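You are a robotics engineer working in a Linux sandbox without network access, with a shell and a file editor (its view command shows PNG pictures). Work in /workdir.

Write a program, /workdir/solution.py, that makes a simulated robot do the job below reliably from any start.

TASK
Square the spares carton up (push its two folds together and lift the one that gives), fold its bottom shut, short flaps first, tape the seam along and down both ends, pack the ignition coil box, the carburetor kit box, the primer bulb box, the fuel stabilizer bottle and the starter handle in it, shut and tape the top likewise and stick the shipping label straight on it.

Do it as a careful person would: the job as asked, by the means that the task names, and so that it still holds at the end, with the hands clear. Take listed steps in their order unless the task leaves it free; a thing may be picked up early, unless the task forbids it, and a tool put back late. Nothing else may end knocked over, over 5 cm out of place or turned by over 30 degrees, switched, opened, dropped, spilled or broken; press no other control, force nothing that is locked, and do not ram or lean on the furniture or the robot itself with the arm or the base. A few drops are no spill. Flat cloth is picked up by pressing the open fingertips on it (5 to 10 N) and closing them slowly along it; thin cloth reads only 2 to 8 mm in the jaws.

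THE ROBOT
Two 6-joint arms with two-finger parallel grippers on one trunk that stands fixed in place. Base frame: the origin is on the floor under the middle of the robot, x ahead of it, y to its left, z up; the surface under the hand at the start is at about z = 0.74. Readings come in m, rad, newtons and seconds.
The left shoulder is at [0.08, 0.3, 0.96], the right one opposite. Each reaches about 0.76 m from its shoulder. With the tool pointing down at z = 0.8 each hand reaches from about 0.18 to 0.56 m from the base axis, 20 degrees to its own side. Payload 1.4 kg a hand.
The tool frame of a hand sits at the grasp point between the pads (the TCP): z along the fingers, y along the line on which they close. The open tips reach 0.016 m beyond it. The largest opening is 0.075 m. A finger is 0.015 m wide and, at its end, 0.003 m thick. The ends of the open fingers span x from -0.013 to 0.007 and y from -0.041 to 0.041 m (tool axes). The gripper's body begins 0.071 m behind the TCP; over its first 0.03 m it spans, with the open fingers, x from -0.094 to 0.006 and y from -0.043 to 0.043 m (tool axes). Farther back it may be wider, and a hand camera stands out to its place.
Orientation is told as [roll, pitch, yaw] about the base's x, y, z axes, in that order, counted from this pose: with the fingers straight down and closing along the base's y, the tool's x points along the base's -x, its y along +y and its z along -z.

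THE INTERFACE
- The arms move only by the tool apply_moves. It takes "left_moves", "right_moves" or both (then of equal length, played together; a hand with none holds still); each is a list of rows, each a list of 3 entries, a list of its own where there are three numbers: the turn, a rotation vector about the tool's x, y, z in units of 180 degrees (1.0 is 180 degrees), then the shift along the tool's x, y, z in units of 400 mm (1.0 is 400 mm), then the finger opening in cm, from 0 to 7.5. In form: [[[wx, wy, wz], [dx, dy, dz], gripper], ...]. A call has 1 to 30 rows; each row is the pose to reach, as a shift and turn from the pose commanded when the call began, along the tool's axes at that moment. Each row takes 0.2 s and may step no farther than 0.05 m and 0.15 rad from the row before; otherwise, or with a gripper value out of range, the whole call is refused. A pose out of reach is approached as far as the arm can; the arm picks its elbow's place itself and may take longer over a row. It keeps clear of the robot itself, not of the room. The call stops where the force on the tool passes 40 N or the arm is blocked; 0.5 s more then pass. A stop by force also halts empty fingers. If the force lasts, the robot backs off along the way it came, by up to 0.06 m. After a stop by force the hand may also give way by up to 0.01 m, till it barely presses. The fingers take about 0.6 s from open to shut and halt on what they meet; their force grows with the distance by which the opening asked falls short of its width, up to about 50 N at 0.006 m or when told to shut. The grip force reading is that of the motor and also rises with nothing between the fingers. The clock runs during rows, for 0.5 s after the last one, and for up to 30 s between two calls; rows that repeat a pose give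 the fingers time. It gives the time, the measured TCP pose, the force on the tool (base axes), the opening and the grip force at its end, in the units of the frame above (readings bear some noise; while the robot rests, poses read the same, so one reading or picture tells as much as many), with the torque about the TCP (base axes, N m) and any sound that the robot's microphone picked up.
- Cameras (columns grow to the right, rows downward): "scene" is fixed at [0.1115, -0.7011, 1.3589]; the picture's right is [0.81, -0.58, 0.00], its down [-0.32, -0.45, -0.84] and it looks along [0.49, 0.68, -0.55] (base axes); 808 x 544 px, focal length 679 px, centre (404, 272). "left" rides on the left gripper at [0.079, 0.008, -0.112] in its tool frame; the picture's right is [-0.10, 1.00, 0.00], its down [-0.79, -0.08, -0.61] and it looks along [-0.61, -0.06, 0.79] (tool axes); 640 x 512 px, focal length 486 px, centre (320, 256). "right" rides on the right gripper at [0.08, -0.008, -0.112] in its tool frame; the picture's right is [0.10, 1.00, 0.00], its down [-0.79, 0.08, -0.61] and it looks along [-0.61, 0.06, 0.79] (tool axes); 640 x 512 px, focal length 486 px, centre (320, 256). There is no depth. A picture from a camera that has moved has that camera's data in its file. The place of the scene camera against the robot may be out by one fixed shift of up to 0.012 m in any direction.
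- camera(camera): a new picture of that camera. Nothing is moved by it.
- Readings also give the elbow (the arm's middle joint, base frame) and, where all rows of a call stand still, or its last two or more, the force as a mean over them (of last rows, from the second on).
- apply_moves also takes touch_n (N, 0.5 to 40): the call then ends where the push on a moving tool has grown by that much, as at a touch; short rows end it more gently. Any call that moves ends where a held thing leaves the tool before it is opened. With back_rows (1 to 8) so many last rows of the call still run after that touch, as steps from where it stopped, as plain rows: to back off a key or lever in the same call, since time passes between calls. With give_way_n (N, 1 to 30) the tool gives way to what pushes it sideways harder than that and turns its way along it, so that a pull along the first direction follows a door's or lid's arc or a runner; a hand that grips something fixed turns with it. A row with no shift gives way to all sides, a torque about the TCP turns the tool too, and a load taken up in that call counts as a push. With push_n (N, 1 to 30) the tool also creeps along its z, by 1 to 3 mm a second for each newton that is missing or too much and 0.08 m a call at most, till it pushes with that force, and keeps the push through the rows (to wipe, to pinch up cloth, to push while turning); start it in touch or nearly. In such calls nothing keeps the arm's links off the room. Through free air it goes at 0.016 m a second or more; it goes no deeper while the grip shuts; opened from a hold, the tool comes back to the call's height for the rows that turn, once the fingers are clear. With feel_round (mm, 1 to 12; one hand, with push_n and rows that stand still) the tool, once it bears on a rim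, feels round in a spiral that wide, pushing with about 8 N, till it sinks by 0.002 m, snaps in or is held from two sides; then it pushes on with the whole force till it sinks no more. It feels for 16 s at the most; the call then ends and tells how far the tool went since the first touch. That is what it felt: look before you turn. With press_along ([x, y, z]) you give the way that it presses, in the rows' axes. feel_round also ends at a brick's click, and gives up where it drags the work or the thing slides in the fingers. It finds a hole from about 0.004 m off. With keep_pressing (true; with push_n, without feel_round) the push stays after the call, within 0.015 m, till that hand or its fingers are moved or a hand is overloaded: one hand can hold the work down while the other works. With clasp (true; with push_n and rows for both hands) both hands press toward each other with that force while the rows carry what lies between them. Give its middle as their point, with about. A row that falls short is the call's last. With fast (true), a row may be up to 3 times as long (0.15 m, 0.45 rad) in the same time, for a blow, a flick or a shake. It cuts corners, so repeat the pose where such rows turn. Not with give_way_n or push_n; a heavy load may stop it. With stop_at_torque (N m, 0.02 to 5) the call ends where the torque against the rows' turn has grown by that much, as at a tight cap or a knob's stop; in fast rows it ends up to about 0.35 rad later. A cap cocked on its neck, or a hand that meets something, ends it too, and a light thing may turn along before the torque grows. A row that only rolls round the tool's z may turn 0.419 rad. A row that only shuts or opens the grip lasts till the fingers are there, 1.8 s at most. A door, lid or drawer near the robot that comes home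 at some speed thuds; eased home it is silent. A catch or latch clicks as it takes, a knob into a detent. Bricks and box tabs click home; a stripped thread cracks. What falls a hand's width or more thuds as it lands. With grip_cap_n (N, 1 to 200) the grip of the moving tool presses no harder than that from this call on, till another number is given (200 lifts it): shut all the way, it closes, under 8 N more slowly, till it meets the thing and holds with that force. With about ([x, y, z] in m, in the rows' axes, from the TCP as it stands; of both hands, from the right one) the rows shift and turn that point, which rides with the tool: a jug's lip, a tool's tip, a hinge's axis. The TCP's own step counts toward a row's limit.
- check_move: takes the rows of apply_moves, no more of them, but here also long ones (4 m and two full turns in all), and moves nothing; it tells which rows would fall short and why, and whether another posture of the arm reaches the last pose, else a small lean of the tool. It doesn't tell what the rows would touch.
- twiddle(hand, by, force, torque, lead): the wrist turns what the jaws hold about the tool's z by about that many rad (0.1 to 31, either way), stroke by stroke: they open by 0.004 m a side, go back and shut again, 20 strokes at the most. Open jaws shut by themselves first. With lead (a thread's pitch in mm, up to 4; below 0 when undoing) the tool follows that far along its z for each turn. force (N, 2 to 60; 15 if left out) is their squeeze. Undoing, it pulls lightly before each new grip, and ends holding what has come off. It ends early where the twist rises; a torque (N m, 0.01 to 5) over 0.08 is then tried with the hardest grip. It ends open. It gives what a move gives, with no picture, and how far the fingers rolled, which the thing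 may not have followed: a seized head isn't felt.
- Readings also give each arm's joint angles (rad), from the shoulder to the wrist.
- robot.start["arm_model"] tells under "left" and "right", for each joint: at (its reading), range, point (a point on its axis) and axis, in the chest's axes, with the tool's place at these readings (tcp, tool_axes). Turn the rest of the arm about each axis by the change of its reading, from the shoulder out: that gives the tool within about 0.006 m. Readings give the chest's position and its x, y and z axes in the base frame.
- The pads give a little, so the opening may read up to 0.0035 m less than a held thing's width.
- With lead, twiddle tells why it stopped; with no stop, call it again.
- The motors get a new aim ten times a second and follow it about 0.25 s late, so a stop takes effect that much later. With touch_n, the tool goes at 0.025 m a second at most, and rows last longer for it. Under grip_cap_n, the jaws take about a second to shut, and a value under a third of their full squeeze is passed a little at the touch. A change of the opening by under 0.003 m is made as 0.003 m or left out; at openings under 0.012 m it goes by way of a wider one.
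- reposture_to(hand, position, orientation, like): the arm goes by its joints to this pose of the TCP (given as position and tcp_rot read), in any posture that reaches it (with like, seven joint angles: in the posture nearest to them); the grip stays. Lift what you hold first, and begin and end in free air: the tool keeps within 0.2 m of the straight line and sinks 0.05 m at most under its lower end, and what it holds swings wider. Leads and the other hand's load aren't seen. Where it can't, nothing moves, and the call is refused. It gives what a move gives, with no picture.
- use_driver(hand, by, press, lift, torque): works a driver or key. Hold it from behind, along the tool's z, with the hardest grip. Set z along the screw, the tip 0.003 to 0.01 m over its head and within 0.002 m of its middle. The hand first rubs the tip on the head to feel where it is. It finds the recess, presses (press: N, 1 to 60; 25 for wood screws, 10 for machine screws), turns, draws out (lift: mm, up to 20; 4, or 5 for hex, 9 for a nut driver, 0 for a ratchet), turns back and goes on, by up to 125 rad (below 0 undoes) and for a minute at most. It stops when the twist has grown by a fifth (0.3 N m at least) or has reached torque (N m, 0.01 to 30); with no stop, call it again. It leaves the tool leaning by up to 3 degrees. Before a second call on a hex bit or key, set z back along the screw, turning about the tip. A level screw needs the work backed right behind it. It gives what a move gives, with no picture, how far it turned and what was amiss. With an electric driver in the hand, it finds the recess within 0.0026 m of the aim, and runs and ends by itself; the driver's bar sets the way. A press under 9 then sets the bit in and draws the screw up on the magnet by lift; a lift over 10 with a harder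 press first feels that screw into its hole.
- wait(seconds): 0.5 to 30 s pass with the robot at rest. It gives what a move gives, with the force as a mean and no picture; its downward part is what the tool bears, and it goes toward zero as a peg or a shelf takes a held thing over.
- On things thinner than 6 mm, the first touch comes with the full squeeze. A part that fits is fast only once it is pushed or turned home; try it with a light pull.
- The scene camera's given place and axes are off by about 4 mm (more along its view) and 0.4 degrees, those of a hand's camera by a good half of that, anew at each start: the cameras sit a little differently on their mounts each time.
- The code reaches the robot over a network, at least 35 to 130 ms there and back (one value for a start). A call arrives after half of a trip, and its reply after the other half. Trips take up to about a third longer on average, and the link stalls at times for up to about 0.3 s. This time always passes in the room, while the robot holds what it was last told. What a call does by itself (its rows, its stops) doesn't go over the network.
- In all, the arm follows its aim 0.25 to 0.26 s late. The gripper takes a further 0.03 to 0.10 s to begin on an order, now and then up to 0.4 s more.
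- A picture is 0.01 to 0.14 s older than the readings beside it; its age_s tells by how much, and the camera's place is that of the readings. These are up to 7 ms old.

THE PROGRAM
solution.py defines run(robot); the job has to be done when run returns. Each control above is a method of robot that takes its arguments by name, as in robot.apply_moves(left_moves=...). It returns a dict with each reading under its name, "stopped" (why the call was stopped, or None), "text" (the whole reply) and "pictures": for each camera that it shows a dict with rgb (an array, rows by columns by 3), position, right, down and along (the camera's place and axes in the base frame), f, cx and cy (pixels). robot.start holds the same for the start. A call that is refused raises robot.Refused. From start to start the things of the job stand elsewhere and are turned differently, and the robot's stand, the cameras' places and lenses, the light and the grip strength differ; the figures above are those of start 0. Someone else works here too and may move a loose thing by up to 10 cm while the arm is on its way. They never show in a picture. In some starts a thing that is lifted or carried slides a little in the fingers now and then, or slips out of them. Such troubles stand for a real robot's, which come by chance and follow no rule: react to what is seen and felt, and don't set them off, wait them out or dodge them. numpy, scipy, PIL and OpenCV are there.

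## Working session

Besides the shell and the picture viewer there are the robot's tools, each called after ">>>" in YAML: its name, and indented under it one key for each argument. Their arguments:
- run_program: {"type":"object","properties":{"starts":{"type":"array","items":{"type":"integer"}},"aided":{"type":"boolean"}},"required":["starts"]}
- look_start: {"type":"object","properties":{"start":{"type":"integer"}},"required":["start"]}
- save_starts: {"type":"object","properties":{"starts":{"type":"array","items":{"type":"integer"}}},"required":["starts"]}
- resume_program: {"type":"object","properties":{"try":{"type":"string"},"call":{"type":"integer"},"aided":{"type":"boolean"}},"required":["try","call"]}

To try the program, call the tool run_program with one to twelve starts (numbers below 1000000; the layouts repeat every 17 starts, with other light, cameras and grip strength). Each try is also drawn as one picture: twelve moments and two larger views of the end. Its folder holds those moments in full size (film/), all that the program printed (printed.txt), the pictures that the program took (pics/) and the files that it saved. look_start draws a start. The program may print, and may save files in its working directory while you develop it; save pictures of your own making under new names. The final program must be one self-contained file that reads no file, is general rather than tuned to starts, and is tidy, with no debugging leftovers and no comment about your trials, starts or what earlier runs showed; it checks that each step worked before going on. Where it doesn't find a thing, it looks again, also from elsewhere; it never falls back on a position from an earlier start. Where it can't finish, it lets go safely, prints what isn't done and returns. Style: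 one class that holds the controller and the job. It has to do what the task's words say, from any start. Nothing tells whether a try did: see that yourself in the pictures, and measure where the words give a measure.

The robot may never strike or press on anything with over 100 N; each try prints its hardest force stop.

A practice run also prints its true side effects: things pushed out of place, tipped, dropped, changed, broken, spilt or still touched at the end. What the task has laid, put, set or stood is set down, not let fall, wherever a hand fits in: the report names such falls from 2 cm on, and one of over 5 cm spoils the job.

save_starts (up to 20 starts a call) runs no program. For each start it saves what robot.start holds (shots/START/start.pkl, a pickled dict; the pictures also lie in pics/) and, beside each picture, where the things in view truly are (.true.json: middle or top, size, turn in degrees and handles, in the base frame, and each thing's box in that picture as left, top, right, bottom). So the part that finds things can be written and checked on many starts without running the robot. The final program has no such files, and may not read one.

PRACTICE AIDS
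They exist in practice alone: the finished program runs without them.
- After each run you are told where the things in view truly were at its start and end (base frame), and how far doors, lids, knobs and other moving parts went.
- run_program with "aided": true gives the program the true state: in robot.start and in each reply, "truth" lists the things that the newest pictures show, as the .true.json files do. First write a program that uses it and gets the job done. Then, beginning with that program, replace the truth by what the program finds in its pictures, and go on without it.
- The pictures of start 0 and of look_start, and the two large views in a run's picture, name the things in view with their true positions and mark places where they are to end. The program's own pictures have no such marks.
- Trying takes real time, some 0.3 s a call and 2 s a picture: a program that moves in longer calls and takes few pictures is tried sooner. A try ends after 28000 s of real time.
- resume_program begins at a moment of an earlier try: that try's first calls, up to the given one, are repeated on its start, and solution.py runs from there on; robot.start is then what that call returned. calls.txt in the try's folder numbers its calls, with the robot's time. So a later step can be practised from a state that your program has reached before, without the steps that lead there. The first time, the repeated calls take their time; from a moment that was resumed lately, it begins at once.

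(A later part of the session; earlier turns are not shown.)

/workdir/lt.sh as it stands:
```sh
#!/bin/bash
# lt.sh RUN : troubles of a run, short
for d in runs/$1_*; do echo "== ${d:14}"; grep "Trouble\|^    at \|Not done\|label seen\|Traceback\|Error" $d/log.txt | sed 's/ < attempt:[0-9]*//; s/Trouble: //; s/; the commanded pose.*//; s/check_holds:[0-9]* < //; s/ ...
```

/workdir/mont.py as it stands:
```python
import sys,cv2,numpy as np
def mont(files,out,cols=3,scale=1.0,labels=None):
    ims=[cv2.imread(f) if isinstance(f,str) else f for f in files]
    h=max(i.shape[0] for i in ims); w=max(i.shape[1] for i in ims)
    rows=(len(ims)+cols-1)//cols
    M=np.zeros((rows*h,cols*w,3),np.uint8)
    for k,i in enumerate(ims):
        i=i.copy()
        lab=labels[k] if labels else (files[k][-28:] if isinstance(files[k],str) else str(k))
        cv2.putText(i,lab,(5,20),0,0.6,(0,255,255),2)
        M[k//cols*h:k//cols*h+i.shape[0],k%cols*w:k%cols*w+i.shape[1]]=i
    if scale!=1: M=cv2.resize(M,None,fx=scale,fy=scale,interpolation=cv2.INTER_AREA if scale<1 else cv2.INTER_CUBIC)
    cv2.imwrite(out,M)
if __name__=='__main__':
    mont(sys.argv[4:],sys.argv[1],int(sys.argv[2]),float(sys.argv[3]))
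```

>>> run_program:
  starts: [87,93,117,151,102,103,104,105,106,107,108,109]
  aided: true

```text
start 87: the program ran to its end; ended at 1661 s after 933 calls; force stops 1, the hardest at 41 N; side effects: none; picture: runs/106_start87/film.png
truly, at the start (base frame, m): spares carton middle [0.368, 0.031, 0.742], turned -119.0 degrees; ignition coil box middle [0.366, 0.321, 0.758], turned -30.0 degrees; spares carton inside top [0.332, 0.051, 0.818], turned -119.0 degrees; carburetor kit box middle [0.228, 0.222, 0.752], turned -22.0 degrees; primer bulb box middle [0.413, 0.462, 0.756], turned -153.0 degrees; fuel stabilizer bottle middle [0.478, 0.223, 0.753], turned -10.0 degrees; starter handle middle [0.542, 0.324, 0.75], turned 123.0 degrees; shipping label middle [0.432, -0.372, 0.815], turned -101.0 degrees; red tape gun middle [0.309, -0.423, 0.769], turned 90.0 degrees; label feeder middle [0.457, -0.377, 0.777], turned -101.0 degrees; spares carton right top flap middle [0.352, -0.167, 0.744], turned to -0.0 degrees (shut 90.0, open 0.0); spares carton left bottom flap middle [0.311, 0.097, 0.748], turned to 0.0 degrees (shut 90.0, open 0.0); spares carton back top flap middle [0.37, -0.142, 0.751], turned to 0.0 degrees (shut 90.0, open 0.0); spares carton right wall middle [0.28, -0.126, 0.744], turned to 2.0 degrees (shut 90.0, open 0.0); spares carton front bottom flap middle [0.293, 0.073, 0.742], turned to 0.0 degrees (shut 90.0, open 0.0); spares carton back wall middle [0.295, -0.1, 0.751], turned to 178.0 degrees (shut 90.0, open 0.0)
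truly, at the end (base frame, m): spares carton middle [0.464, -0.016, 0.79], turned -102.0 degrees; shipping label middle [0.359, 0.005, 0.84], turned -13.0 degrees; red tape gun middle [0.313, -0.426, 0.769], turned 90.0 degrees; label feeder middle [0.457, -0.377, 0.777], turned -101.0 degrees; spares carton right wall middle [0.366, -0.107, 0.79], turned to 88.1 degrees (shut 90.0, open 0.0); spares carton right top flap middle [0.373, -0.069, 0.834], turned to 90.0 degrees (shut 90.0, open 0.0)
truly, parts that move: spares carton right top flap turns from 90 (shut) to 0 (open) degrees: -0 at the start, -76.9 to 144.9 on the way, 90 at the end; spares carton left bottom flap turns from 90 (shut) to 0 (open) degrees: 0 at the start, 0 to 151.6 on the way, 89.7 at the end; spares carton back top flap turns from 90 (shut) to 0 (open) degrees: 0 at the start, -0.4 to 90.3 on the way, 90.3 at the end; spares carton right wall turns from 90 (shut) to 0 (open) degrees: 2 at the start, 2 to 135 on the way, 88.1 at the end; spares carton front bottom flap turns from 90 (shut) to 0 (open) degrees: 0 at the start, 0 to 90.4 on the way, 90.1 at the end; spares carton back wall turns from 90 (shut) to 0 (open) degrees: 178 at the start, 45 to 178 on the way, 91.9 at the end; spares carton back bottom flap turns from 90 (shut) to 0 (open) degrees: 0 at the start, 0 to 90.3 on the way, 90 at the end; spares carton left wall turns from 90 (shut) to 0 (open) degrees: 2 at the start, 2 to 135 on the way, 88.1 at the end

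start 93: the program ran to its end; ended at 1468 s after 875 calls; force stops 0; side effects: none; picture: runs/106_start93/film.png
truly, at the start (base frame, m): spares carton middle [0.469, -0.048, 0.742], turned -111.0 degrees; ignition coil box middle [0.662, 0.144, 0.758], turned 93.0 degrees; spares carton inside top [0.43, -0.033, 0.818], turned -111.0 degrees; carburetor kit box middle [0.543, 0.235, 0.752], turned 86.0 degrees; primer bulb box middle [0.407, 0.41, 0.756], turned -54.0 degrees; fuel stabilizer bottle middle [0.487, 0.134, 0.753], turned 164.0 degrees; starter handle middle [0.415, 0.257, 0.75], turned -47.0 degrees; shipping label middle [0.525, -0.432, 0.815], turned -67.0 degrees; red tape gun middle [0.386, -0.465, 0.769], turned 88.0 degrees; spares carton left bottom flap middle [0.403, 0.01, 0.748], turned to 0.0 degrees (shut 90.0, open 0.0); spares carton front bottom flap middle [0.388, -0.017, 0.742], turned to 0.0 degrees (shut 90.0, open 0.0); spares carton left wall middle [0.48, -0.02, 0.748], turned to 2.0 degrees (shut 90.0, open 0.0); label feeder middle [0.549, -0.422, 0.777], turned -67.0 degrees; spares carton right bottom flap middle [0.328, -0.187, 0.744], turned to -0.0 degrees (shut 90.0, open 0.0); spares carton right wall middle [0.405, -0.216, 0.744], turned to 2.0 degrees (shut 90.0, open 0.0); spares carton back wall middle [0.416, -0.188, 0.751], turned to 178.0 degrees (shut 90.0, open 0.0)
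truly, at the end (base frame, m): spares carton middle [0.463, -0.015, 0.79], turned -102.0 degrees; shipping label middle [0.371, 0.005, 0.84], turned -14.0 degrees; red tape gun middle [0.388, -0.465, 0.769], turned 86.0 degrees; label feeder middle [0.549, -0.422, 0.777], turned -67.0 degrees; spares carton right wall middle [0.365, -0.106, 0.79], turned to 88.0 degrees (shut 90.0, open 0.0); spares carton left wall middle [0.409, 0.103, 0.79], turned to 88.0 degrees (shut 90.0, open 0.0)
truly, parts that move: spares carton left bottom flap turns from 90 (shut) to 0 (open) degrees: 0 at the start, 0 to 155.6 on the way, 89.7 at the end; spares carton front bottom flap turns from 90 (shut) to 0 (open) degrees: 0 at the start, 0 to 90.4 on the way, 90 at the end; spares carton left wall turns from 90 (shut) to 0 (open) degrees: 2 at the start, 2 to 134.6 on the way, 88 at the end; spares carton right bottom flap turns from 90 (shut) to 0 (open) degrees: -0 at the start, -0 to 154.3 on the way, 89.7 at the end; spares carton right wall turns from 90 (shut) to 0 (open) degrees: 2 at the start, 2 to 134.6 on the way, 88 at the end; spares carton back wall turns from 90 (shut) to 0 (open) degrees: 178 at the start, 45.4 to 178 on the way, 92 at the end; spares carton back bottom flap turns from 90 (shut) to 0 (open) degrees: 0 at the start, 0 to 90.4 on the way, 90.1 at the end; spares carton back top flap turns from 90 (shut) to 0 (open) degrees: 0 at the start, 0 to 90.3 on the way, 90.3 at the end

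start 117: the program ran to its end; ended at 2009 s after 1130 calls; force stops 0; side effects: none; picture: runs/106_start117/film.png
truly, at the start (base frame, m): ignition coil box middle [0.477, -0.168, 0.758], turned 41.0 degrees; carburetor kit box middle [0.6, -0.028, 0.752], turned 48.0 degrees; primer bulb box middle [0.513, 0.047, 0.756], turned 43.0 degrees; fuel stabilizer bottle middle [0.357, 0.067, 0.753], turned -119.0 degrees; starter handle middle [0.368, -0.039, 0.75], turned 42.0 degrees; shipping label middle [0.053, -0.526, 0.815], turned -157.0 degrees; spares carton front top flap middle [0.372, -0.296, 0.742], turned to 0.0 degrees (shut 90.0, open 0.0); spares carton back top flap middle [0.287, -0.42, 0.751], turned to 0.0 degrees (shut 90.0, open 0.0); spares carton left top flap middle [0.386, -0.269, 0.748], turned to 0.0 degrees (shut 90.0, open 0.0); spares carton back wall middle [0.216, -0.37, 0.751], turned to 178.0 degrees (shut 90.0, open 0.0); spares carton left wall middle [0.318, -0.222, 0.748], turned to 2.0 degrees (shut 90.0, open 0.0); leaflet middle [0.486, -0.491, 0.873], turned -137.0 degrees; spares carton front bottom flap middle [0.23, -0.198, 0.742], turned to 0.0 degrees (shut 90.0, open 0.0); spares carton left bottom flap middle [0.25, -0.175, 0.748], turned to 0.0 degrees (shut 90.0, open 0.0); label feeder middle [0.063, -0.55, 0.777], turned -157.0 degrees
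truly, at the end (base frame, m): spares carton middle [0.313, 0.046, 0.79], turned 53.0 degrees; shipping label middle [0.39, -0.015, 0.84], turned -35.0 degrees; leaflet middle [0.486, -0.491, 0.873], turned -137.0 degrees; label feeder middle [0.063, -0.55, 0.777], turned -157.0 degrees; spares carton left wall middle [0.31, -0.086, 0.79], turned to 90.1 degrees (shut 90.0, open 0.0); spares carton left top flap middle [0.333, -0.056, 0.834], turned to 89.9 degrees (shut 90.0, open 0.0)
truly, parts that move: spares carton front top flap turns from 90 (shut) to 0 (open) degrees: 0 at the start, 0 to 90.3 on the way, 90.2 at the end; spares carton back top flap turns from 90 (shut) to 0 (open) degrees: 0 at the start, -0.3 to 90.3 on the way, 90.3 at the end; spares carton left top flap turns from 90 (shut) to 0 (open) degrees: 0 at the start, -86 to 142 on the way, 89.9 at the end; spares carton back wall turns from 90 (shut) to 0 (open) degrees: 178 at the start, 45.8 to 178 on the way, 89.9 at the end; spares carton left wall turns from 90 (shut) to 0 (open) degrees: 2 at the start, 2 to 134.2 on the way, 90.1 at the end; spares carton front bottom flap turns from 90 (shut) to 0 (open) degrees: 0 at the start, 0 to 90.7 on the way, 90 at the end; spares carton left bottom flap turns from 90 (shut) to 0 (open) degrees: 0 at the start, 0 to 155.5 on the way, 89.9 at the end; spares carton back bottom flap turns from 90 (shut) to 0 (open) degrees: 0 at the start, 0 to 90.6 on the way, 90 at the end

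start 151: the program ran to its end; ended at 2592 s after 1498 calls; force stops 0; side effects: none; picture: runs/106_start151/film.png
truly, at the start (base frame, m): spares carton middle [0.301, -0.247, 0.742], turned -125.0 degrees; ignition coil box middle [0.477, -0.168, 0.758], turned 41.0 degrees; spares carton inside top [0.266, -0.223, 0.818], turned -125.0 degrees; carburetor kit box middle [0.6, -0.028, 0.752], turned 48.0 degrees; primer bulb box middle [0.513, 0.047, 0.756], turned 43.0 degrees; fuel stabilizer bottle middle [0.357, 0.067, 0.753], turned -119.0 degrees; starter handle middle [0.368, -0.039, 0.75], turned 42.0 degrees; shipping label middle [0.053, -0.526, 0.815], turned -157.0 degrees; spares carton back wall middle [0.216, -0.37, 0.751], turned to 178.0 degrees (shut 90.0, open 0.0); spares carton left wall middle [0.318, -0.222, 0.748], turned to 2.0 degrees (shut 90.0, open 0.0); spares carton back bottom flap middle [0.145, -0.321, 0.751], turned to 0.0 degrees (shut 90.0, open 0.0); spares carton front bottom flap middle [0.23, -0.198, 0.742], turned to 0.0 degrees (shut 90.0, open 0.0); spares carton back top flap middle [0.287, -0.419, 0.751], turned to 0.0 degrees (shut 90.0, open 0.0); spares carton left bottom flap middle [0.25, -0.175, 0.748], turned to 0.0 degrees (shut 90.0, open 0.0); spares carton front top flap middle [0.372, -0.296, 0.742], turned to 0.0 degrees (shut 90.0, open 0.0); spares carton left top flap middle [0.386, -0.269, 0.748], turned to 0.0 degrees (shut 90.0, open 0.0)
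truly, at the end (base frame, m): spares carton middle [0.345, 0.074, 0.79], turned 28.0 degrees; shipping label middle [0.388, -0.022, 0.84], turned -56.0 degrees; leaflet middle [0.486, -0.49, 0.873], turned -137.0 degrees; label feeder middle [0.063, -0.55, 0.777], turned -157.0 degrees
truly, parts that move: spares carton back wall turns from 90 (shut) to 0 (open) degrees: 178 at the start, 45.1 to 178 on the way, 90.5 at the end; spares carton left wall turns from 90 (shut) to 0 (open) degrees: 2 at the start, 2 to 134.9 on the way, 89.5 at the end; spares carton back bottom flap turns from 90 (shut) to 0 (open) degrees: 0 at the start, 0 to 90.4 on the way, 90 at the end; spares carton front bottom flap turns from 90 (shut) to 0 (open) degrees: 0 at the start, -0.3 to 90.5 on the way, 90 at the end; spares carton back top flap turns from 90 (shut) to 0 (open) degrees: 0 at the start, -0.2 to 90.3 on the way, 90.3 at the end; spares carton left bottom flap turns from 90 (shut) to 0 (open) degrees: 0 at the start, 0 to 156.7 on the way, 89.7 at the end; spares carton front top flap turns from 90 (shut) to 0 (open) degrees: 0 at the start, -0.1 to 90.3 on the way, 90.2 at the end; spares carton left top flap turns from 90 (shut) to 0 (open) degrees: 0 at the start, -83.1 to 142.1 on the way, 89.9 at the end

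start 102: the program ran to its end; ended at 1642 s after 998 calls; force stops 0; side effects: none; picture: runs/106_start102/film.png
truly, at the start (base frame, m): spares carton middle [0.35, 0.036, 0.742], turned 2.0 degrees; ignition coil box middle [0.581, 0.358, 0.758], turned 4.0 degrees; spares carton inside top [0.352, -0.007, 0.818], turned 2.0 degrees; carburetor kit box middle [0.345, 0.229, 0.752], turned 122.0 degrees; primer bulb box middle [0.476, 0.298, 0.756], turned -134.0 degrees; fuel stabilizer bottle middle [0.307, 0.458, 0.753], turned 176.0 degrees; starter handle middle [0.248, 0.343, 0.75], turned -90.0 degrees; shipping label middle [0.534, -0.339, 0.815], turned -63.0 degrees; spares carton left bottom flap middle [0.323, -0.048, 0.748], turned to 0.0 degrees (shut 90.0, open 0.0); spares carton left wall middle [0.32, 0.034, 0.748], turned to 2.0 degrees (shut 90.0, open 0.0); spares carton front bottom flap middle [0.353, -0.051, 0.742], turned to 0.0 degrees (shut 90.0, open 0.0); spares carton left top flap middle [0.317, 0.117, 0.748], turned to 0.0 degrees (shut 90.0, open 0.0); spares carton front top flap middle [0.347, 0.122, 0.742], turned to 0.0 degrees (shut 90.0, open 0.0); red tape gun middle [0.359, -0.298, 0.769], turned 86.0 degrees; spares carton back top flap middle [0.497, 0.128, 0.751], turned to 0.0 degrees (shut 90.0, open 0.0); spares carton back bottom flap middle [0.503, -0.045, 0.751], turned to 0.0 degrees (shut 90.0, open 0.0)
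truly, at the end (base frame, m): spares carton middle [0.459, 0.0, 0.79], turned -102.0 degrees; shipping label middle [0.361, 0.014, 0.84], turned -13.0 degrees; red tape gun middle [0.355, -0.297, 0.769], turned 84.0 degrees; label feeder middle [0.557, -0.327, 0.777], turned -63.0 degrees; spares carton left wall middle [0.405, 0.117, 0.79], turned to 88.0 degrees (shut 90.0, open 0.0); spares carton left top flap middle [0.398, 0.08, 0.834], turned to 90.0 degrees (shut 90.0, open 0.0)
truly, parts that move: spares carton left bottom flap turns from 90 (shut) to 0 (open) degrees: 0 at the start, -0.2 to 153.3 on the way, 89.7 at the end; spares carton left wall turns from 90 (shut) to 0 (open) degrees: 2 at the start, 2 to 135 on the way, 88 at the end; spares carton front bottom flap turns from 90 (shut) to 0 (open) degrees: 0 at the start, 0 to 90.4 on the way, 90 at the end; spares carton left top flap turns from 90 (shut) to 0 (open) degrees: 0 at the start, -79.7 to 142.1 on the way, 90 at the end; spares carton front top flap turns from 90 (shut) to 0 (open) degrees: 0 at the start, 0 to 90.3 on the way, 90.2 at the end; spares carton back top flap turns from 90 (shut) to 0 (open) degrees: 0 at the start, 0 to 90.3 on the way, 90.3 at the end; spares carton back bottom flap turns from 90 (shut) to 0 (open) degrees: 0 at the start, 0 to 90.3 on the way, 90 at the end; spares carton back wall turns from 90 (shut) to 0 (open) degrees: 178 at the start, 45 to 178 on the way, 92 at the end

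start 103: the program ran to its end; ended at 1521 s after 901 calls; force stops 0; side effects: none; picture: runs/106_start103/film.png
truly, at the start (base frame, m): spares carton middle [0.492, 0.053, 0.742], turned -87.0 degrees; ignition coil box middle [0.668, 0.385, 0.758], turned 84.0 degrees; spares carton inside top [0.45, 0.051, 0.818], turned -87.0 degrees; carburetor kit box middle [0.417, 0.221, 0.752], turned -174.0 degrees; primer bulb box middle [0.468, 0.463, 0.756], turned -85.0 degrees; fuel stabilizer bottle middle [0.589, 0.227, 0.753], turned -103.0 degrees; starter handle middle [0.314, 0.172, 0.75], turned 57.0 degrees; spares carton back bottom flap middle [0.412, -0.101, 0.751], turned to 0.0 degrees (shut 90.0, open 0.0); spares carton front bottom flap middle [0.405, 0.049, 0.742], turned to 0.0 degrees (shut 90.0, open 0.0); spares carton back wall middle [0.498, -0.097, 0.751], turned to 178.0 degrees (shut 90.0, open 0.0); spares carton left bottom flap middle [0.408, 0.079, 0.748], turned to 0.0 degrees (shut 90.0, open 0.0); spares carton left wall middle [0.49, 0.083, 0.748], turned to 2.0 degrees (shut 90.0, open 0.0); red tape gun middle [0.353, -0.379, 0.769], turned 91.0 degrees; spares carton back top flap middle [0.585, -0.093, 0.751], turned to 0.0 degrees (shut 90.0, open 0.0); spares carton front top flap middle [0.578, 0.057, 0.742], turned to 0.0 degrees (shut 90.0, open 0.0); spares carton left top flap middle [0.573, 0.087, 0.748], turned to 0.0 degrees (shut 90.0, open 0.0)
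truly, at the end (base frame, m): spares carton middle [0.456, -0.01, 0.79], turned -101.0 degrees; shipping label middle [0.353, 0.015, 0.84], turned -12.0 degrees; red tape gun middle [0.358, -0.378, 0.769], turned 90.0 degrees; label feeder middle [0.576, -0.45, 0.777], turned -62.0 degrees; spares carton right wall middle [0.36, -0.102, 0.79], turned to 88.0 degrees (shut 90.0, open 0.0); spares carton right top flap middle [0.366, -0.065, 0.834], turned to 90.0 degrees (shut 90.0, open 0.0)
truly, parts that move: spares carton back bottom flap turns from 90 (shut) to 0 (open) degrees: 0 at the start, 0 to 90.4 on the way, 90.1 at the end; spares carton front bottom flap turns from 90 (shut) to 0 (open) degrees: 0 at the start, 0 to 90.4 on the way, 90.1 at the end; spares carton back wall turns from 90 (shut) to 0 (open) degrees: 178 at the start, 45.7 to 178 on the way, 92 at the end; spares carton left bottom flap turns from 90 (shut) to 0 (open) degrees: 0 at the start, 0 to 150.8 on the way, 89.7 at the end; spares carton left wall turns from 90 (shut) to 0 (open) degrees: 2 at the start, 2 to 134.3 on the way, 88 at the end; spares carton back top flap turns from 90 (shut) to 0 (open) degrees: 0 at the start, -0.2 to 90.3 on the way, 90.3 at the end; spares carton front top flap turns from 90 (shut) to 0 (open) degrees: 0 at the start, 0 to 90.3 on the way, 90.2 at the end; spares carton left top flap turns from 90 (shut) to 0 (open) degrees: 0 at the start, -81.5 to 142.1 on the way, 90 at the end

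start 104: the program ran to its end; ended at 1647 s after 945 calls; force stops 0; side effects: none; picture: runs/106_start104/film.png
truly, at the start (base frame, m): spares carton middle [0.368, 0.031, 0.742], turned -119.0 degrees; ignition coil box middle [0.365, 0.322, 0.758], turned -30.0 degrees; spares carton inside top [0.332, 0.051, 0.818], turned -119.0 degrees; carburetor kit box middle [0.228, 0.222, 0.752], turned -22.0 degrees; primer bulb box middle [0.412, 0.462, 0.756], turned -153.0 degrees; fuel stabilizer bottle middle [0.477, 0.223, 0.753], turned -10.0 degrees; starter handle middle [0.542, 0.325, 0.75], turned 123.0 degrees; shipping label middle [0.432, -0.372, 0.815], turned -101.0 degrees; spares carton back bottom flap middle [0.22, -0.057, 0.751], turned to 0.0 degrees (shut 90.0, open 0.0); spares carton back wall middle [0.295, -0.1, 0.751], turned to 178.0 degrees (shut 90.0, open 0.0); spares carton front bottom flap middle [0.293, 0.073, 0.742], turned to 0.0 degrees (shut 90.0, open 0.0); spares carton back top flap middle [0.37, -0.142, 0.751], turned to 0.0 degrees (shut 90.0, open 0.0); spares carton left bottom flap middle [0.311, 0.097, 0.748], turned to 0.0 degrees (shut 90.0, open 0.0); spares carton left wall middle [0.383, 0.057, 0.748], turned to 2.0 degrees (shut 90.0, open 0.0); spares carton front top flap middle [0.444, -0.012, 0.742], turned to 0.0 degrees (shut 90.0, open 0.0); spares carton left top flap middle [0.455, 0.016, 0.748], turned to 0.0 degrees (shut 90.0, open 0.0)
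truly, at the end (base frame, m): spares carton middle [0.461, -0.009, 0.79], turned -101.0 degrees; shipping label middle [0.355, 0.01, 0.84], turned -12.0 degrees; red tape gun middle [0.308, -0.423, 0.769], turned 89.0 degrees; label feeder middle [0.456, -0.377, 0.777], turned -101.0 degrees; spares carton right wall middle [0.365, -0.102, 0.79], turned to 87.9 degrees (shut 90.0, open 0.0); spares carton right top flap middle [0.371, -0.064, 0.834], turned to 90.0 degrees (shut 90.0, open 0.0)
truly, parts that move: spares carton back bottom flap turns from 90 (shut) to 0 (open) degrees: 0 at the start, -0.7 to 90.4 on the way, 90.2 at the end; spares carton back wall turns from 90 (shut) to 0 (open) degrees: 178 at the start, 45 to 178 on the way, 92.1 at the end; spares carton front bottom flap turns from 90 (shut) to 0 (open) degrees: 0 at the start, 0 to 90.5 on the way, 90.2 at the end; spares carton back top flap turns from 90 (shut) to 0 (open) degrees: 0 at the start, -0.9 to 90.3 on the way, 90.3 at the end; spares carton left bottom flap turns from 90 (shut) to 0 (open) degrees: 0 at the start, 0 to 157.5 on the way, 89.7 at the end; spares carton left wall turns from 90 (shut) to 0 (open) degrees: 2 at the start, 2 to 135 on the way, 87.9 at the end; spares carton front top flap turns from 90 (shut) to 0 (open) degrees: 0 at the start, 0 to 90.3 on the way, 90.2 at the end; spares carton left top flap turns from 90 (shut) to 0 (open) degrees: 0 at the start, -78.8 to 142 on the way, 90 at the end

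start 105: the program ran to its end; ended at 1514 s after 909 calls; force stops 0; side effects: none; picture: runs/106_start105/film.png
truly, at the start (base frame, m): spares carton middle [0.357, 0.123, 0.742], turned -76.0 degrees; ignition coil box middle [0.568, 0.298, 0.758], turned -24.0 degrees; spares carton inside top [0.316, 0.114, 0.818], turned -76.0 degrees; carburetor kit box middle [0.275, 0.443, 0.752], turned 23.0 degrees; primer bulb box middle [0.444, 0.494, 0.756], turned -74.0 degrees; fuel stabilizer bottle middle [0.398, 0.354, 0.753], turned -61.0 degrees; starter handle middle [0.289, 0.322, 0.75], turned -93.0 degrees; spares carton back bottom flap middle [0.308, -0.042, 0.751], turned to 0.0 degrees (shut 90.0, open 0.0); spares carton front bottom flap middle [0.273, 0.103, 0.742], turned to 0.0 degrees (shut 90.0, open 0.0); spares carton back wall middle [0.392, -0.022, 0.751], turned to 178.0 degrees (shut 90.0, open 0.0); spares carton left bottom flap middle [0.27, 0.133, 0.748], turned to 0.0 degrees (shut 90.0, open 0.0); spares carton left wall middle [0.35, 0.153, 0.748], turned to 2.0 degrees (shut 90.0, open 0.0); spares carton back top flap middle [0.476, -0.002, 0.751], turned to 0.0 degrees (shut 90.0, open 0.0); spares carton front top flap middle [0.441, 0.144, 0.742], turned to 0.0 degrees (shut 90.0, open 0.0); spares carton left top flap middle [0.43, 0.172, 0.748], turned to 0.0 degrees (shut 90.0, open 0.0); red tape gun middle [0.403, -0.347, 0.769], turned 92.0 degrees
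truly, at the end (base frame, m): spares carton middle [0.468, -0.014, 0.79], turned -102.0 degrees; shipping label middle [0.367, 0.01, 0.84], turned -14.0 degrees; red tape gun middle [0.411, -0.344, 0.769], turned 91.0 degrees; label feeder middle [0.572, -0.326, 0.777], turned -63.0 degrees; spares carton right wall middle [0.37, -0.103, 0.79], turned to 88.9 degrees (shut 90.0, open 0.0); spares carton right top flap middle [0.377, -0.066, 0.834], turned to 90.0 degrees (shut 90.0, open 0.0)
truly, parts that move: spares carton back bottom flap turns from 90 (shut) to 0 (open) degrees: 0 at the start, -1.3 to 90.5 on the way, 90.3 at the end; spares carton front bottom flap turns from 90 (shut) to 0 (open) degrees: 0 at the start, -0.5 to 90.6 on the way, 90.3 at the end; spares carton back wall turns from 90 (shut) to 0 (open) degrees: 178 at the start, 45 to 178 on the way, 91.1 at the end; spares carton left bottom flap turns from 90 (shut) to 0 (open) degrees: 0 at the start, 0 to 157.5 on the way, 89.7 at the end; spares carton left wall turns from 90 (shut) to 0 (open) degrees: 2 at the start, 2 to 135 on the way, 88.9 at the end; spares carton back top flap turns from 90 (shut) to 0 (open) degrees: 0 at the start, -0.4 to 90.3 on the way, 90.3 at the end; spares carton front top flap turns from 90 (shut) to 0 (open) degrees: 0 at the start, 0 to 90.3 on the way, 90.2 at the end; spares carton left top flap turns from 90 (shut) to 0 (open) degrees: 0 at the start, -80.3 to 142 on the way, 90 at the end

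start 106: the program ran to its end; ended at 1438 s after 855 calls; force stops 0; side effects: none; picture: runs/106_start106/film.png
truly, at the start (base frame, m): spares carton middle [0.442, -0.015, 0.742], turned -71.0 degrees; ignition coil box middle [0.67, 0.242, 0.758], turned 135.0 degrees; spares carton inside top [0.403, -0.028, 0.818], turned -71.0 degrees; carburetor kit box middle [0.671, 0.404, 0.752], turned -152.0 degrees; primer bulb box middle [0.454, 0.275, 0.756], turned -168.0 degrees; fuel stabilizer bottle middle [0.295, 0.397, 0.753], turned -147.0 degrees; starter handle middle [0.269, 0.21, 0.75], turned 7.0 degrees; shipping label middle [0.495, -0.359, 0.815], turned -100.0 degrees; spares carton front bottom flap middle [0.361, -0.043, 0.742], turned to 0.0 degrees (shut 90.0, open 0.0); spares carton left bottom flap middle [0.355, -0.013, 0.748], turned to 0.0 degrees (shut 90.0, open 0.0); spares carton back bottom flap middle [0.409, -0.184, 0.751], turned to 0.0 degrees (shut 90.0, open 0.0); spares carton left wall middle [0.433, 0.014, 0.748], turned to 2.0 degrees (shut 90.0, open 0.0); spares carton right bottom flap middle [0.423, -0.212, 0.744], turned to -0.0 degrees (shut 90.0, open 0.0); spares carton back wall middle [0.491, -0.156, 0.751], turned to 178.0 degrees (shut 90.0, open 0.0); spares carton left top flap middle [0.511, 0.041, 0.748], turned to 0.0 degrees (shut 90.0, open 0.0); spares carton front top flap middle [0.524, 0.013, 0.742], turned to 0.0 degrees (shut 90.0, open 0.0)
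truly, at the end (base frame, m): spares carton middle [0.46, -0.007, 0.79], turned -101.0 degrees; shipping label middle [0.353, 0.011, 0.84], turned -12.0 degrees; red tape gun middle [0.28, -0.38, 0.769], turned 89.0 degrees; label feeder middle [0.519, -0.364, 0.777], turned -100.0 degrees; spares carton right wall middle [0.364, -0.1, 0.79], turned to 88.0 degrees (shut 90.0, open 0.0)
truly, parts that move: spares carton front bottom flap turns from 90 (shut) to 0 (open) degrees: 0 at the start, 0 to 90.5 on the way, 90.2 at the end; spares carton left bottom flap turns from 90 (shut) to 0 (open) degrees: 0 at the start, 0 to 157.8 on the way, 89.7 at the end; spares carton back bottom flap turns from 90 (shut) to 0 (open) degrees: 0 at the start, 0 to 90.4 on the way, 90 at the end; spares carton left wall turns from 90 (shut) to 0 (open) degrees: 2 at the start, 2 to 134.6 on the way, 88 at the end; spares carton right bottom flap turns from 90 (shut) to 0 (open) degrees: -0 at the start, -0 to 155.9 on the way, 89.7 at the end; spares carton back wall turns from 90 (shut) to 0 (open) degrees: 178 at the start, 45.4 to 178 on the way, 92 at the end; spares carton left top flap turns from 90 (shut) to 0 (open) degrees: 0 at the start, -82.7 to 142.1 on the way, 90 at the end; spares carton front top flap turns from 90 (shut) to 0 (open) degrees: 0 at the start, 0 to 90.3 on the way, 90.2 at the end

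start 107: the program ran to its end; ended at 1548 s after 921 calls; force stops 0; side effects: none; picture: runs/106_start107/film.png
truly, at the start (base frame, m): spares carton middle [0.417, 0.002, 0.742], turned -97.0 degrees; ignition coil box middle [0.59, 0.006, 0.758], turned 93.0 degrees; spares carton inside top [0.375, 0.007, 0.818], turned -97.0 degrees; carburetor kit box middle [0.466, 0.411, 0.752], turned 36.0 degrees; primer bulb box middle [0.552, 0.189, 0.756], turned -59.0 degrees; fuel stabilizer bottle middle [0.445, 0.216, 0.753], turned -170.0 degrees; starter handle middle [0.311, 0.276, 0.75], turned 52.0 degrees; shipping label middle [0.534, -0.302, 0.815], turned -93.0 degrees; spares carton left bottom flap middle [0.339, 0.042, 0.748], turned to 0.0 degrees (shut 90.0, open 0.0); spares carton back bottom flap middle [0.312, -0.136, 0.751], turned to 0.0 degrees (shut 90.0, open 0.0); spares carton right bottom flap middle [0.312, -0.166, 0.744], turned to -0.0 degrees (shut 90.0, open 0.0); spares carton left wall middle [0.421, 0.032, 0.748], turned to 2.0 degrees (shut 90.0, open 0.0); spares carton front bottom flap middle [0.332, 0.013, 0.742], turned to 0.0 degrees (shut 90.0, open 0.0); spares carton back wall middle [0.398, -0.147, 0.751], turned to 178.0 degrees (shut 90.0, open 0.0); spares carton left top flap middle [0.503, 0.021, 0.748], turned to 0.0 degrees (shut 90.0, open 0.0); spares carton front top flap middle [0.503, -0.009, 0.742], turned to 0.0 degrees (shut 90.0, open 0.0)
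truly, at the end (base frame, m): spares carton middle [0.473, -0.012, 0.79], turned -100.0 degrees; shipping label middle [0.371, 0.008, 0.84], turned -11.0 degrees; red tape gun middle [0.348, -0.402, 0.769], turned 79.0 degrees; label feeder middle [0.561, -0.303, 0.777], turned -93.0 degrees; spares carton right wall middle [0.378, -0.105, 0.79], turned to 88.2 degrees (shut 90.0, open 0.0)
truly, parts that move: spares carton left bottom flap turns from 90 (shut) to 0 (open) degrees: 0 at the start, 0 to 153.6 on the way, 89.7 at the end; spares carton back bottom flap turns from 90 (shut) to 0 (open) degrees: 0 at the start, 0 to 90.4 on the way, 90 at the end; spares carton right bottom flap turns from 90 (shut) to 0 (open) degrees: -0 at the start, -0 to 151.8 on the way, 89.7 at the end; spares carton left wall turns from 90 (shut) to 0 (open) degrees: 2 at the start, 2 to 135 on the way, 88.2 at the end; spares carton front bottom flap turns from 90 (shut) to 0 (open) degrees: 0 at the start, 0 to 90.5 on the way, 90 at the end; spares carton back wall turns from 90 (shut) to 0 (open) degrees: 178 at the start, 45 to 178 on the way, 91.8 at the end; spares carton left top flap turns from 90 (shut) to 0 (open) degrees: 0 at the start, -79.1 to 142.1 on the way, 89.9 at the end; spares carton front top flap turns from 90 (shut) to 0 (open) degrees: 0 at the start, -0.3 to 90.3 on the way, 90.2 at the end

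start 108: the program ran to its end; ended at 1490 s after 869 calls; force stops 0; side effects: none; picture: runs/106_start108/film.png
truly, at the start (base frame, m): ignition coil box middle [0.446, 0.342, 0.758], turned -116.0 degrees; spares carton inside top [0.281, 0.025, 0.818], turned -25.0 degrees; carburetor kit box middle [0.558, 0.472, 0.752], turned 178.0 degrees; primer bulb box middle [0.427, 0.484, 0.756], turned -119.0 degrees; fuel stabilizer bottle middle [0.583, 0.268, 0.753], turned -17.0 degrees; starter handle middle [0.315, 0.428, 0.75], turned 33.0 degrees; shipping label middle [0.442, -0.318, 0.815], turned -112.0 degrees; spares carton left bottom flap middle [0.237, 0.001, 0.748], turned to 0.0 degrees (shut 90.0, open 0.0); spares carton front bottom flap middle [0.263, -0.015, 0.742], turned to 0.0 degrees (shut 90.0, open 0.0); spares carton left wall middle [0.271, 0.076, 0.748], turned to 2.0 degrees (shut 90.0, open 0.0); spares carton back bottom flap middle [0.399, -0.078, 0.751], turned to 0.0 degrees (shut 90.0, open 0.0); spares carton back wall middle [0.435, 0.001, 0.751], turned to 178.0 degrees (shut 90.0, open 0.0); spares carton left top flap middle [0.306, 0.151, 0.748], turned to 0.0 degrees (shut 90.0, open 0.0); spares carton front top flap middle [0.335, 0.142, 0.742], turned to 0.0 degrees (shut 90.0, open 0.0); spares carton back top flap middle [0.471, 0.079, 0.751], turned to 0.0 degrees (shut 90.0, open 0.0); spares carton right top flap middle [0.497, 0.063, 0.744], turned to -0.0 degrees (shut 90.0, open 0.0)
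truly, at the end (base frame, m): spares carton middle [0.338, 0.056, 0.79], turned 39.0 degrees; shipping label middle [0.376, 0.019, 0.84], turned -52.0 degrees; red tape gun middle [0.287, -0.409, 0.769], turned 87.0 degrees; label feeder middle [0.466, -0.328, 0.777], turned -112.0 degrees
truly, parts that move: spares carton left bottom flap turns from 90 (shut) to 0 (open) degrees: 0 at the start, 0 to 157.6 on the way, 89.7 at the end; spares carton front bottom flap turns from 90 (shut) to 0 (open) degrees: 0 at the start, -0.7 to 90.5 on the way, 90 at the end; spares carton left wall turns from 90 (shut) to 0 (open) degrees: 2 at the start, 2 to 134.5 on the way, 88.2 at the end; spares carton back bottom flap turns from 90 (shut) to 0 (open) degrees: 0 at the start, -1.5 to 90.4 on the way, 90 at the end; spares carton back wall turns from 90 (shut) to 0 (open) degrees: 178 at the start, 45.5 to 178 on the way, 91.8 at the end; spares carton left top flap turns from 90 (shut) to 0 (open) degrees: 0 at the start, -81.6 to 141.3 on the way, 90 at the end; spares carton front top flap turns from 90 (shut) to 0 (open) degrees: 0 at the start, -0.3 to 90.3 on the way, 90.3 at the end; spares carton back top flap turns from 90 (shut) to 0 (open) degrees: 0 at the start, -0.3 to 90.3 on the way, 90.2 at the end

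start 109: the program ran to its end; ended at 1468 s after 899 calls; force stops 0; side effects: none; picture: runs/106_start109/film.png
truly, at the start (base frame, m): spares carton middle [0.425, 0.12, 0.742], turned -67.0 degrees; ignition coil box middle [0.522, 0.35, 0.758], turned -41.0 degrees; spares carton inside top [0.387, 0.103, 0.818], turned -67.0 degrees; carburetor kit box middle [0.628, 0.495, 0.752], turned -71.0 degrees; primer bulb box middle [0.259, 0.448, 0.756], turned -3.0 degrees; fuel stabilizer bottle middle [0.606, 0.164, 0.753], turned 30.0 degrees; starter handle middle [0.284, 0.272, 0.75], turned 120.0 degrees; shipping label middle [0.538, -0.285, 0.815], turned -128.0 degrees; spares carton front bottom flap middle [0.346, 0.086, 0.742], turned to 0.0 degrees (shut 90.0, open 0.0); spares carton left bottom flap middle [0.338, 0.115, 0.748], turned to 0.0 degrees (shut 90.0, open 0.0); spares carton back bottom flap middle [0.404, -0.052, 0.751], turned to 0.0 degrees (shut 90.0, open 0.0); spares carton left wall middle [0.414, 0.147, 0.748], turned to 2.0 degrees (shut 90.0, open 0.0); spares carton back wall middle [0.484, -0.018, 0.751], turned to 178.0 degrees (shut 90.0, open 0.0); spares carton left top flap middle [0.49, 0.18, 0.748], turned to 0.0 degrees (shut 90.0, open 0.0); red tape gun middle [0.336, -0.32, 0.769], turned 102.0 degrees; spares carton front top flap middle [0.505, 0.153, 0.742], turned to 0.0 degrees (shut 90.0, open 0.0)
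truly, at the end (base frame, m): spares carton middle [0.35, 0.074, 0.79], turned 31.0 degrees; shipping label middle [0.384, 0.032, 0.84], turned -61.0 degrees; red tape gun middle [0.337, -0.316, 0.769], turned 101.0 degrees; label feeder middle [0.558, -0.301, 0.777], turned -128.0 degrees
truly, parts that move: spares carton front bottom flap turns from 90 (shut) to 0 (open) degrees: 0 at the start, 0 to 90.8 on the way, 90 at the end; spares carton left bottom flap turns from 90 (shut) to 0 (open) degrees: 0 at the start, 0 to 157.4 on the way, 89.9 at the end; spares carton back bottom flap turns from 90 (shut) to 0 (open) degrees: 0 at the start, 0 to 90.7 on the way, 90 at the end; spares carton left wall turns from 90 (shut) to 0 (open) degrees: 2 at the start, 2 to 135 on the way, 89.6 at the end; spares carton back wall turns from 90 (shut) to 0 (open) degrees: 178 at the start, 45 to 178 on the way, 90.4 at the end; spares carton left top flap turns from 90 (shut) to 0 (open) degrees: 0 at the start, -77.8 to 142 on the way, 90 at the end; spares carton front top flap turns from 90 (shut) to 0 (open) degrees: 0 at the start, 0 to 90.4 on the way, 90.3 at the end; spares carton back top flap turns from 90 (shut) to 0 (open) degrees: 0 at the start, -1.7 to 90.4 on the way, 90.2 at the end
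```

```bash
cd /workdir && ./lt.sh 106 2>&1 | cut -c1-260; python3 p53.py 106 | cut -c1-220
```

```text
== 102
the right hand can't reach where it has to go @move < lift < <genexpr> < square < square_up #273
the fuel stabilizer bottle has slipped out of the left hand @move < nudge #585
   label seen [ 0.0037 -0.0059 -1.8744] 1.0 110 -13.0
== 103
the starter handle wasn't gripped as it should be @take < transfer < bring < clear < arrange #84
the starter handle has slipped out of the left hand @travel < put #630
   label seen [-0.      0.0051 -1.1599] 1.0 110 -12.0
== 104
the carburetor kit box can't be put into the carton @pack #482
   label seen [-0.004   0.0008 -1.0857] 1.0 103 -12.0
== 105
   label seen [ 0.0004 -0.0003 -2.2119] 0.71 107 -14.0
== 106
   label seen [-0.0054 -0.0017 -1.6524] 0.88 104 -12.0
== 107
the tape has a gap, or doesn't hold the flaps down @tape #361
   label seen [-0.0006  0.0009 -0.7496] 0.95 107 -11.0
== 108
   label seen [ 0.0033 -0.0044  0.6084] 0.9 110 -52.0
== 109
the starter handle has slipped out of the left hand @travel < put #618
   label seen [ 0.0092 -0.0018 -3.5048] 0.98 108 -61.0
== 117
the short flaps didn't go down @shut_short #360
the carton has been moved @check_carton < reach < fold < shut_short #374
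the short flaps didn't go down @shut_short #403
the tape has a gap, or doesn't hold the flaps down @tape #548
   label seen [-0.0067  0.      0.7504] 1.0 107 -35.0
== 151
the fuel stabilizer bottle wasn't where it had been @approach < take < transfer < bring < clear #103
the carton doesn't open @square_up #459
the carton has been moved @check_carton < reach < fold < shut_short #646
the tape didn't stick @roll_tape < tape #766
the tape has a gap, or doesn't hold the flaps down @tape #1324
   label seen [-0.0046 -0.005   5.0308] 0.87 104 -56.0
== 87
the right hand found no free way @travel < view < find_flat_carton < survey < begin #45
the left hand found no free way @travel < view < find_flat_carton < survey < begin #86
   label seen [-0.0019 -0.0003 -0.766 ] 0.99 107 -13.0
== 93
the fuel stabilizer bottle wasn't where it had been @approach < take < transfer < bring < clear #112
   label seen [ 0.0091 -0.0002 -2.297 ] 0.97 111 -14.0
106_start102  | 438 [-19.  -0.  12.] c-2 ax(-1,-2) ############### | 885 [-17.  -3.  12.] c-3 ax(-0,-1) ###############
106_start103  | 346 [-21.  -2.  11.] c0 ax(-0,-1) ############### | 791 [-21.  -1.  12.] c1 ax(0,-1) ###############
106_start104  | 304 [-16.   3.  11.] c2 ax(-1,-1) ############### | 835 [-18.  -1.  12.] c3 ax(-0,-2) ###############
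106_start105  | 332 [-20.  -3.  11.] c3 ax(-1,-1) ############### | 799 [-18.  -4.  12.] c4 ax(0,-1) ###############
106_start106  | 312 [-20.  -3.  11.] c3 ax(-1,-2) ############### | 752 [-22. -17.  13.] c4 ax(-1,-5) ###############
106_start107  | 319 [-17.   7.  11.] c7 ax(-0,-1) ####.########## | 405 [-21.   1.  11.] c9 ax(-0,-2) ############### | 813 [-23.   3.  11.] c7 ax(0,-1) ###############
106_start108  | 284 [-25.   2.  11.] c-5 ax(0,-1) ############### | 761 [-19.   3.  11.] c-5 ax(-0,-1) ###############
106_start109  | 347 [-20.   5.  11.] c-4 ax(-0,-1) ############### | 792 [-21.   5.  11.] c-2 ax(-0,-0) ###############
106_start117  | 511 [-23.   8.  11.] c4 ax(1,-0) ..####...###### | 586 [-25.  -0.  11.] c2 ax(-0,-1) ############### | 1003 [-18.   1.  11.] c4 ax(0,-1) ###############
106_start151  | 831 [-13.   4.  12.] c-3 ax(-0,-2) ############### | 1282 [-22.   5.  11.] c4 ax(0,-1) ..##.########## | 1367 [-23.  -1.  12.] c1 ax(-0,-1) ###############
106_start87  | 376 [-22.   2.  12.] c2 ax(0,-2) ############### | 829 [-17.   5.  11.] c1 ax(0,-1) ###############
106_start93  | 355 [-20.   4.  11.] c3 ax(-0,-0) ############### | 767 [-19.   3.  11.] c4 ax(-0,-1) ###############
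```

```bash
cd /workdir && python3 mont.py v/a.png 4 0.5 runs/106_start*/s*_end_scene.jpg; cat mk.py
```

```text
import glob,re,py_compile
s=''.join(open(f).read() for f in sorted(glob.glob('/workdir/src/[a-y]_*.py')))
s=''.join(l for l in s.splitlines(True) if not l.rstrip().endswith('#D'))
s=s.rstrip()+"""


def run(robot):
    packer = Packer(robot)
    packer.work(packer.steps())
"""
assert '#D' not in s
open('/workdir/solution.py','w').write(s); py_compile.compile('/workdir/solution.py',doraise=True)
print(len(s.splitlines()),'lines; long:',[i+1 for i,l in enumerate(s.splitlines()) if len(l)>140])
```

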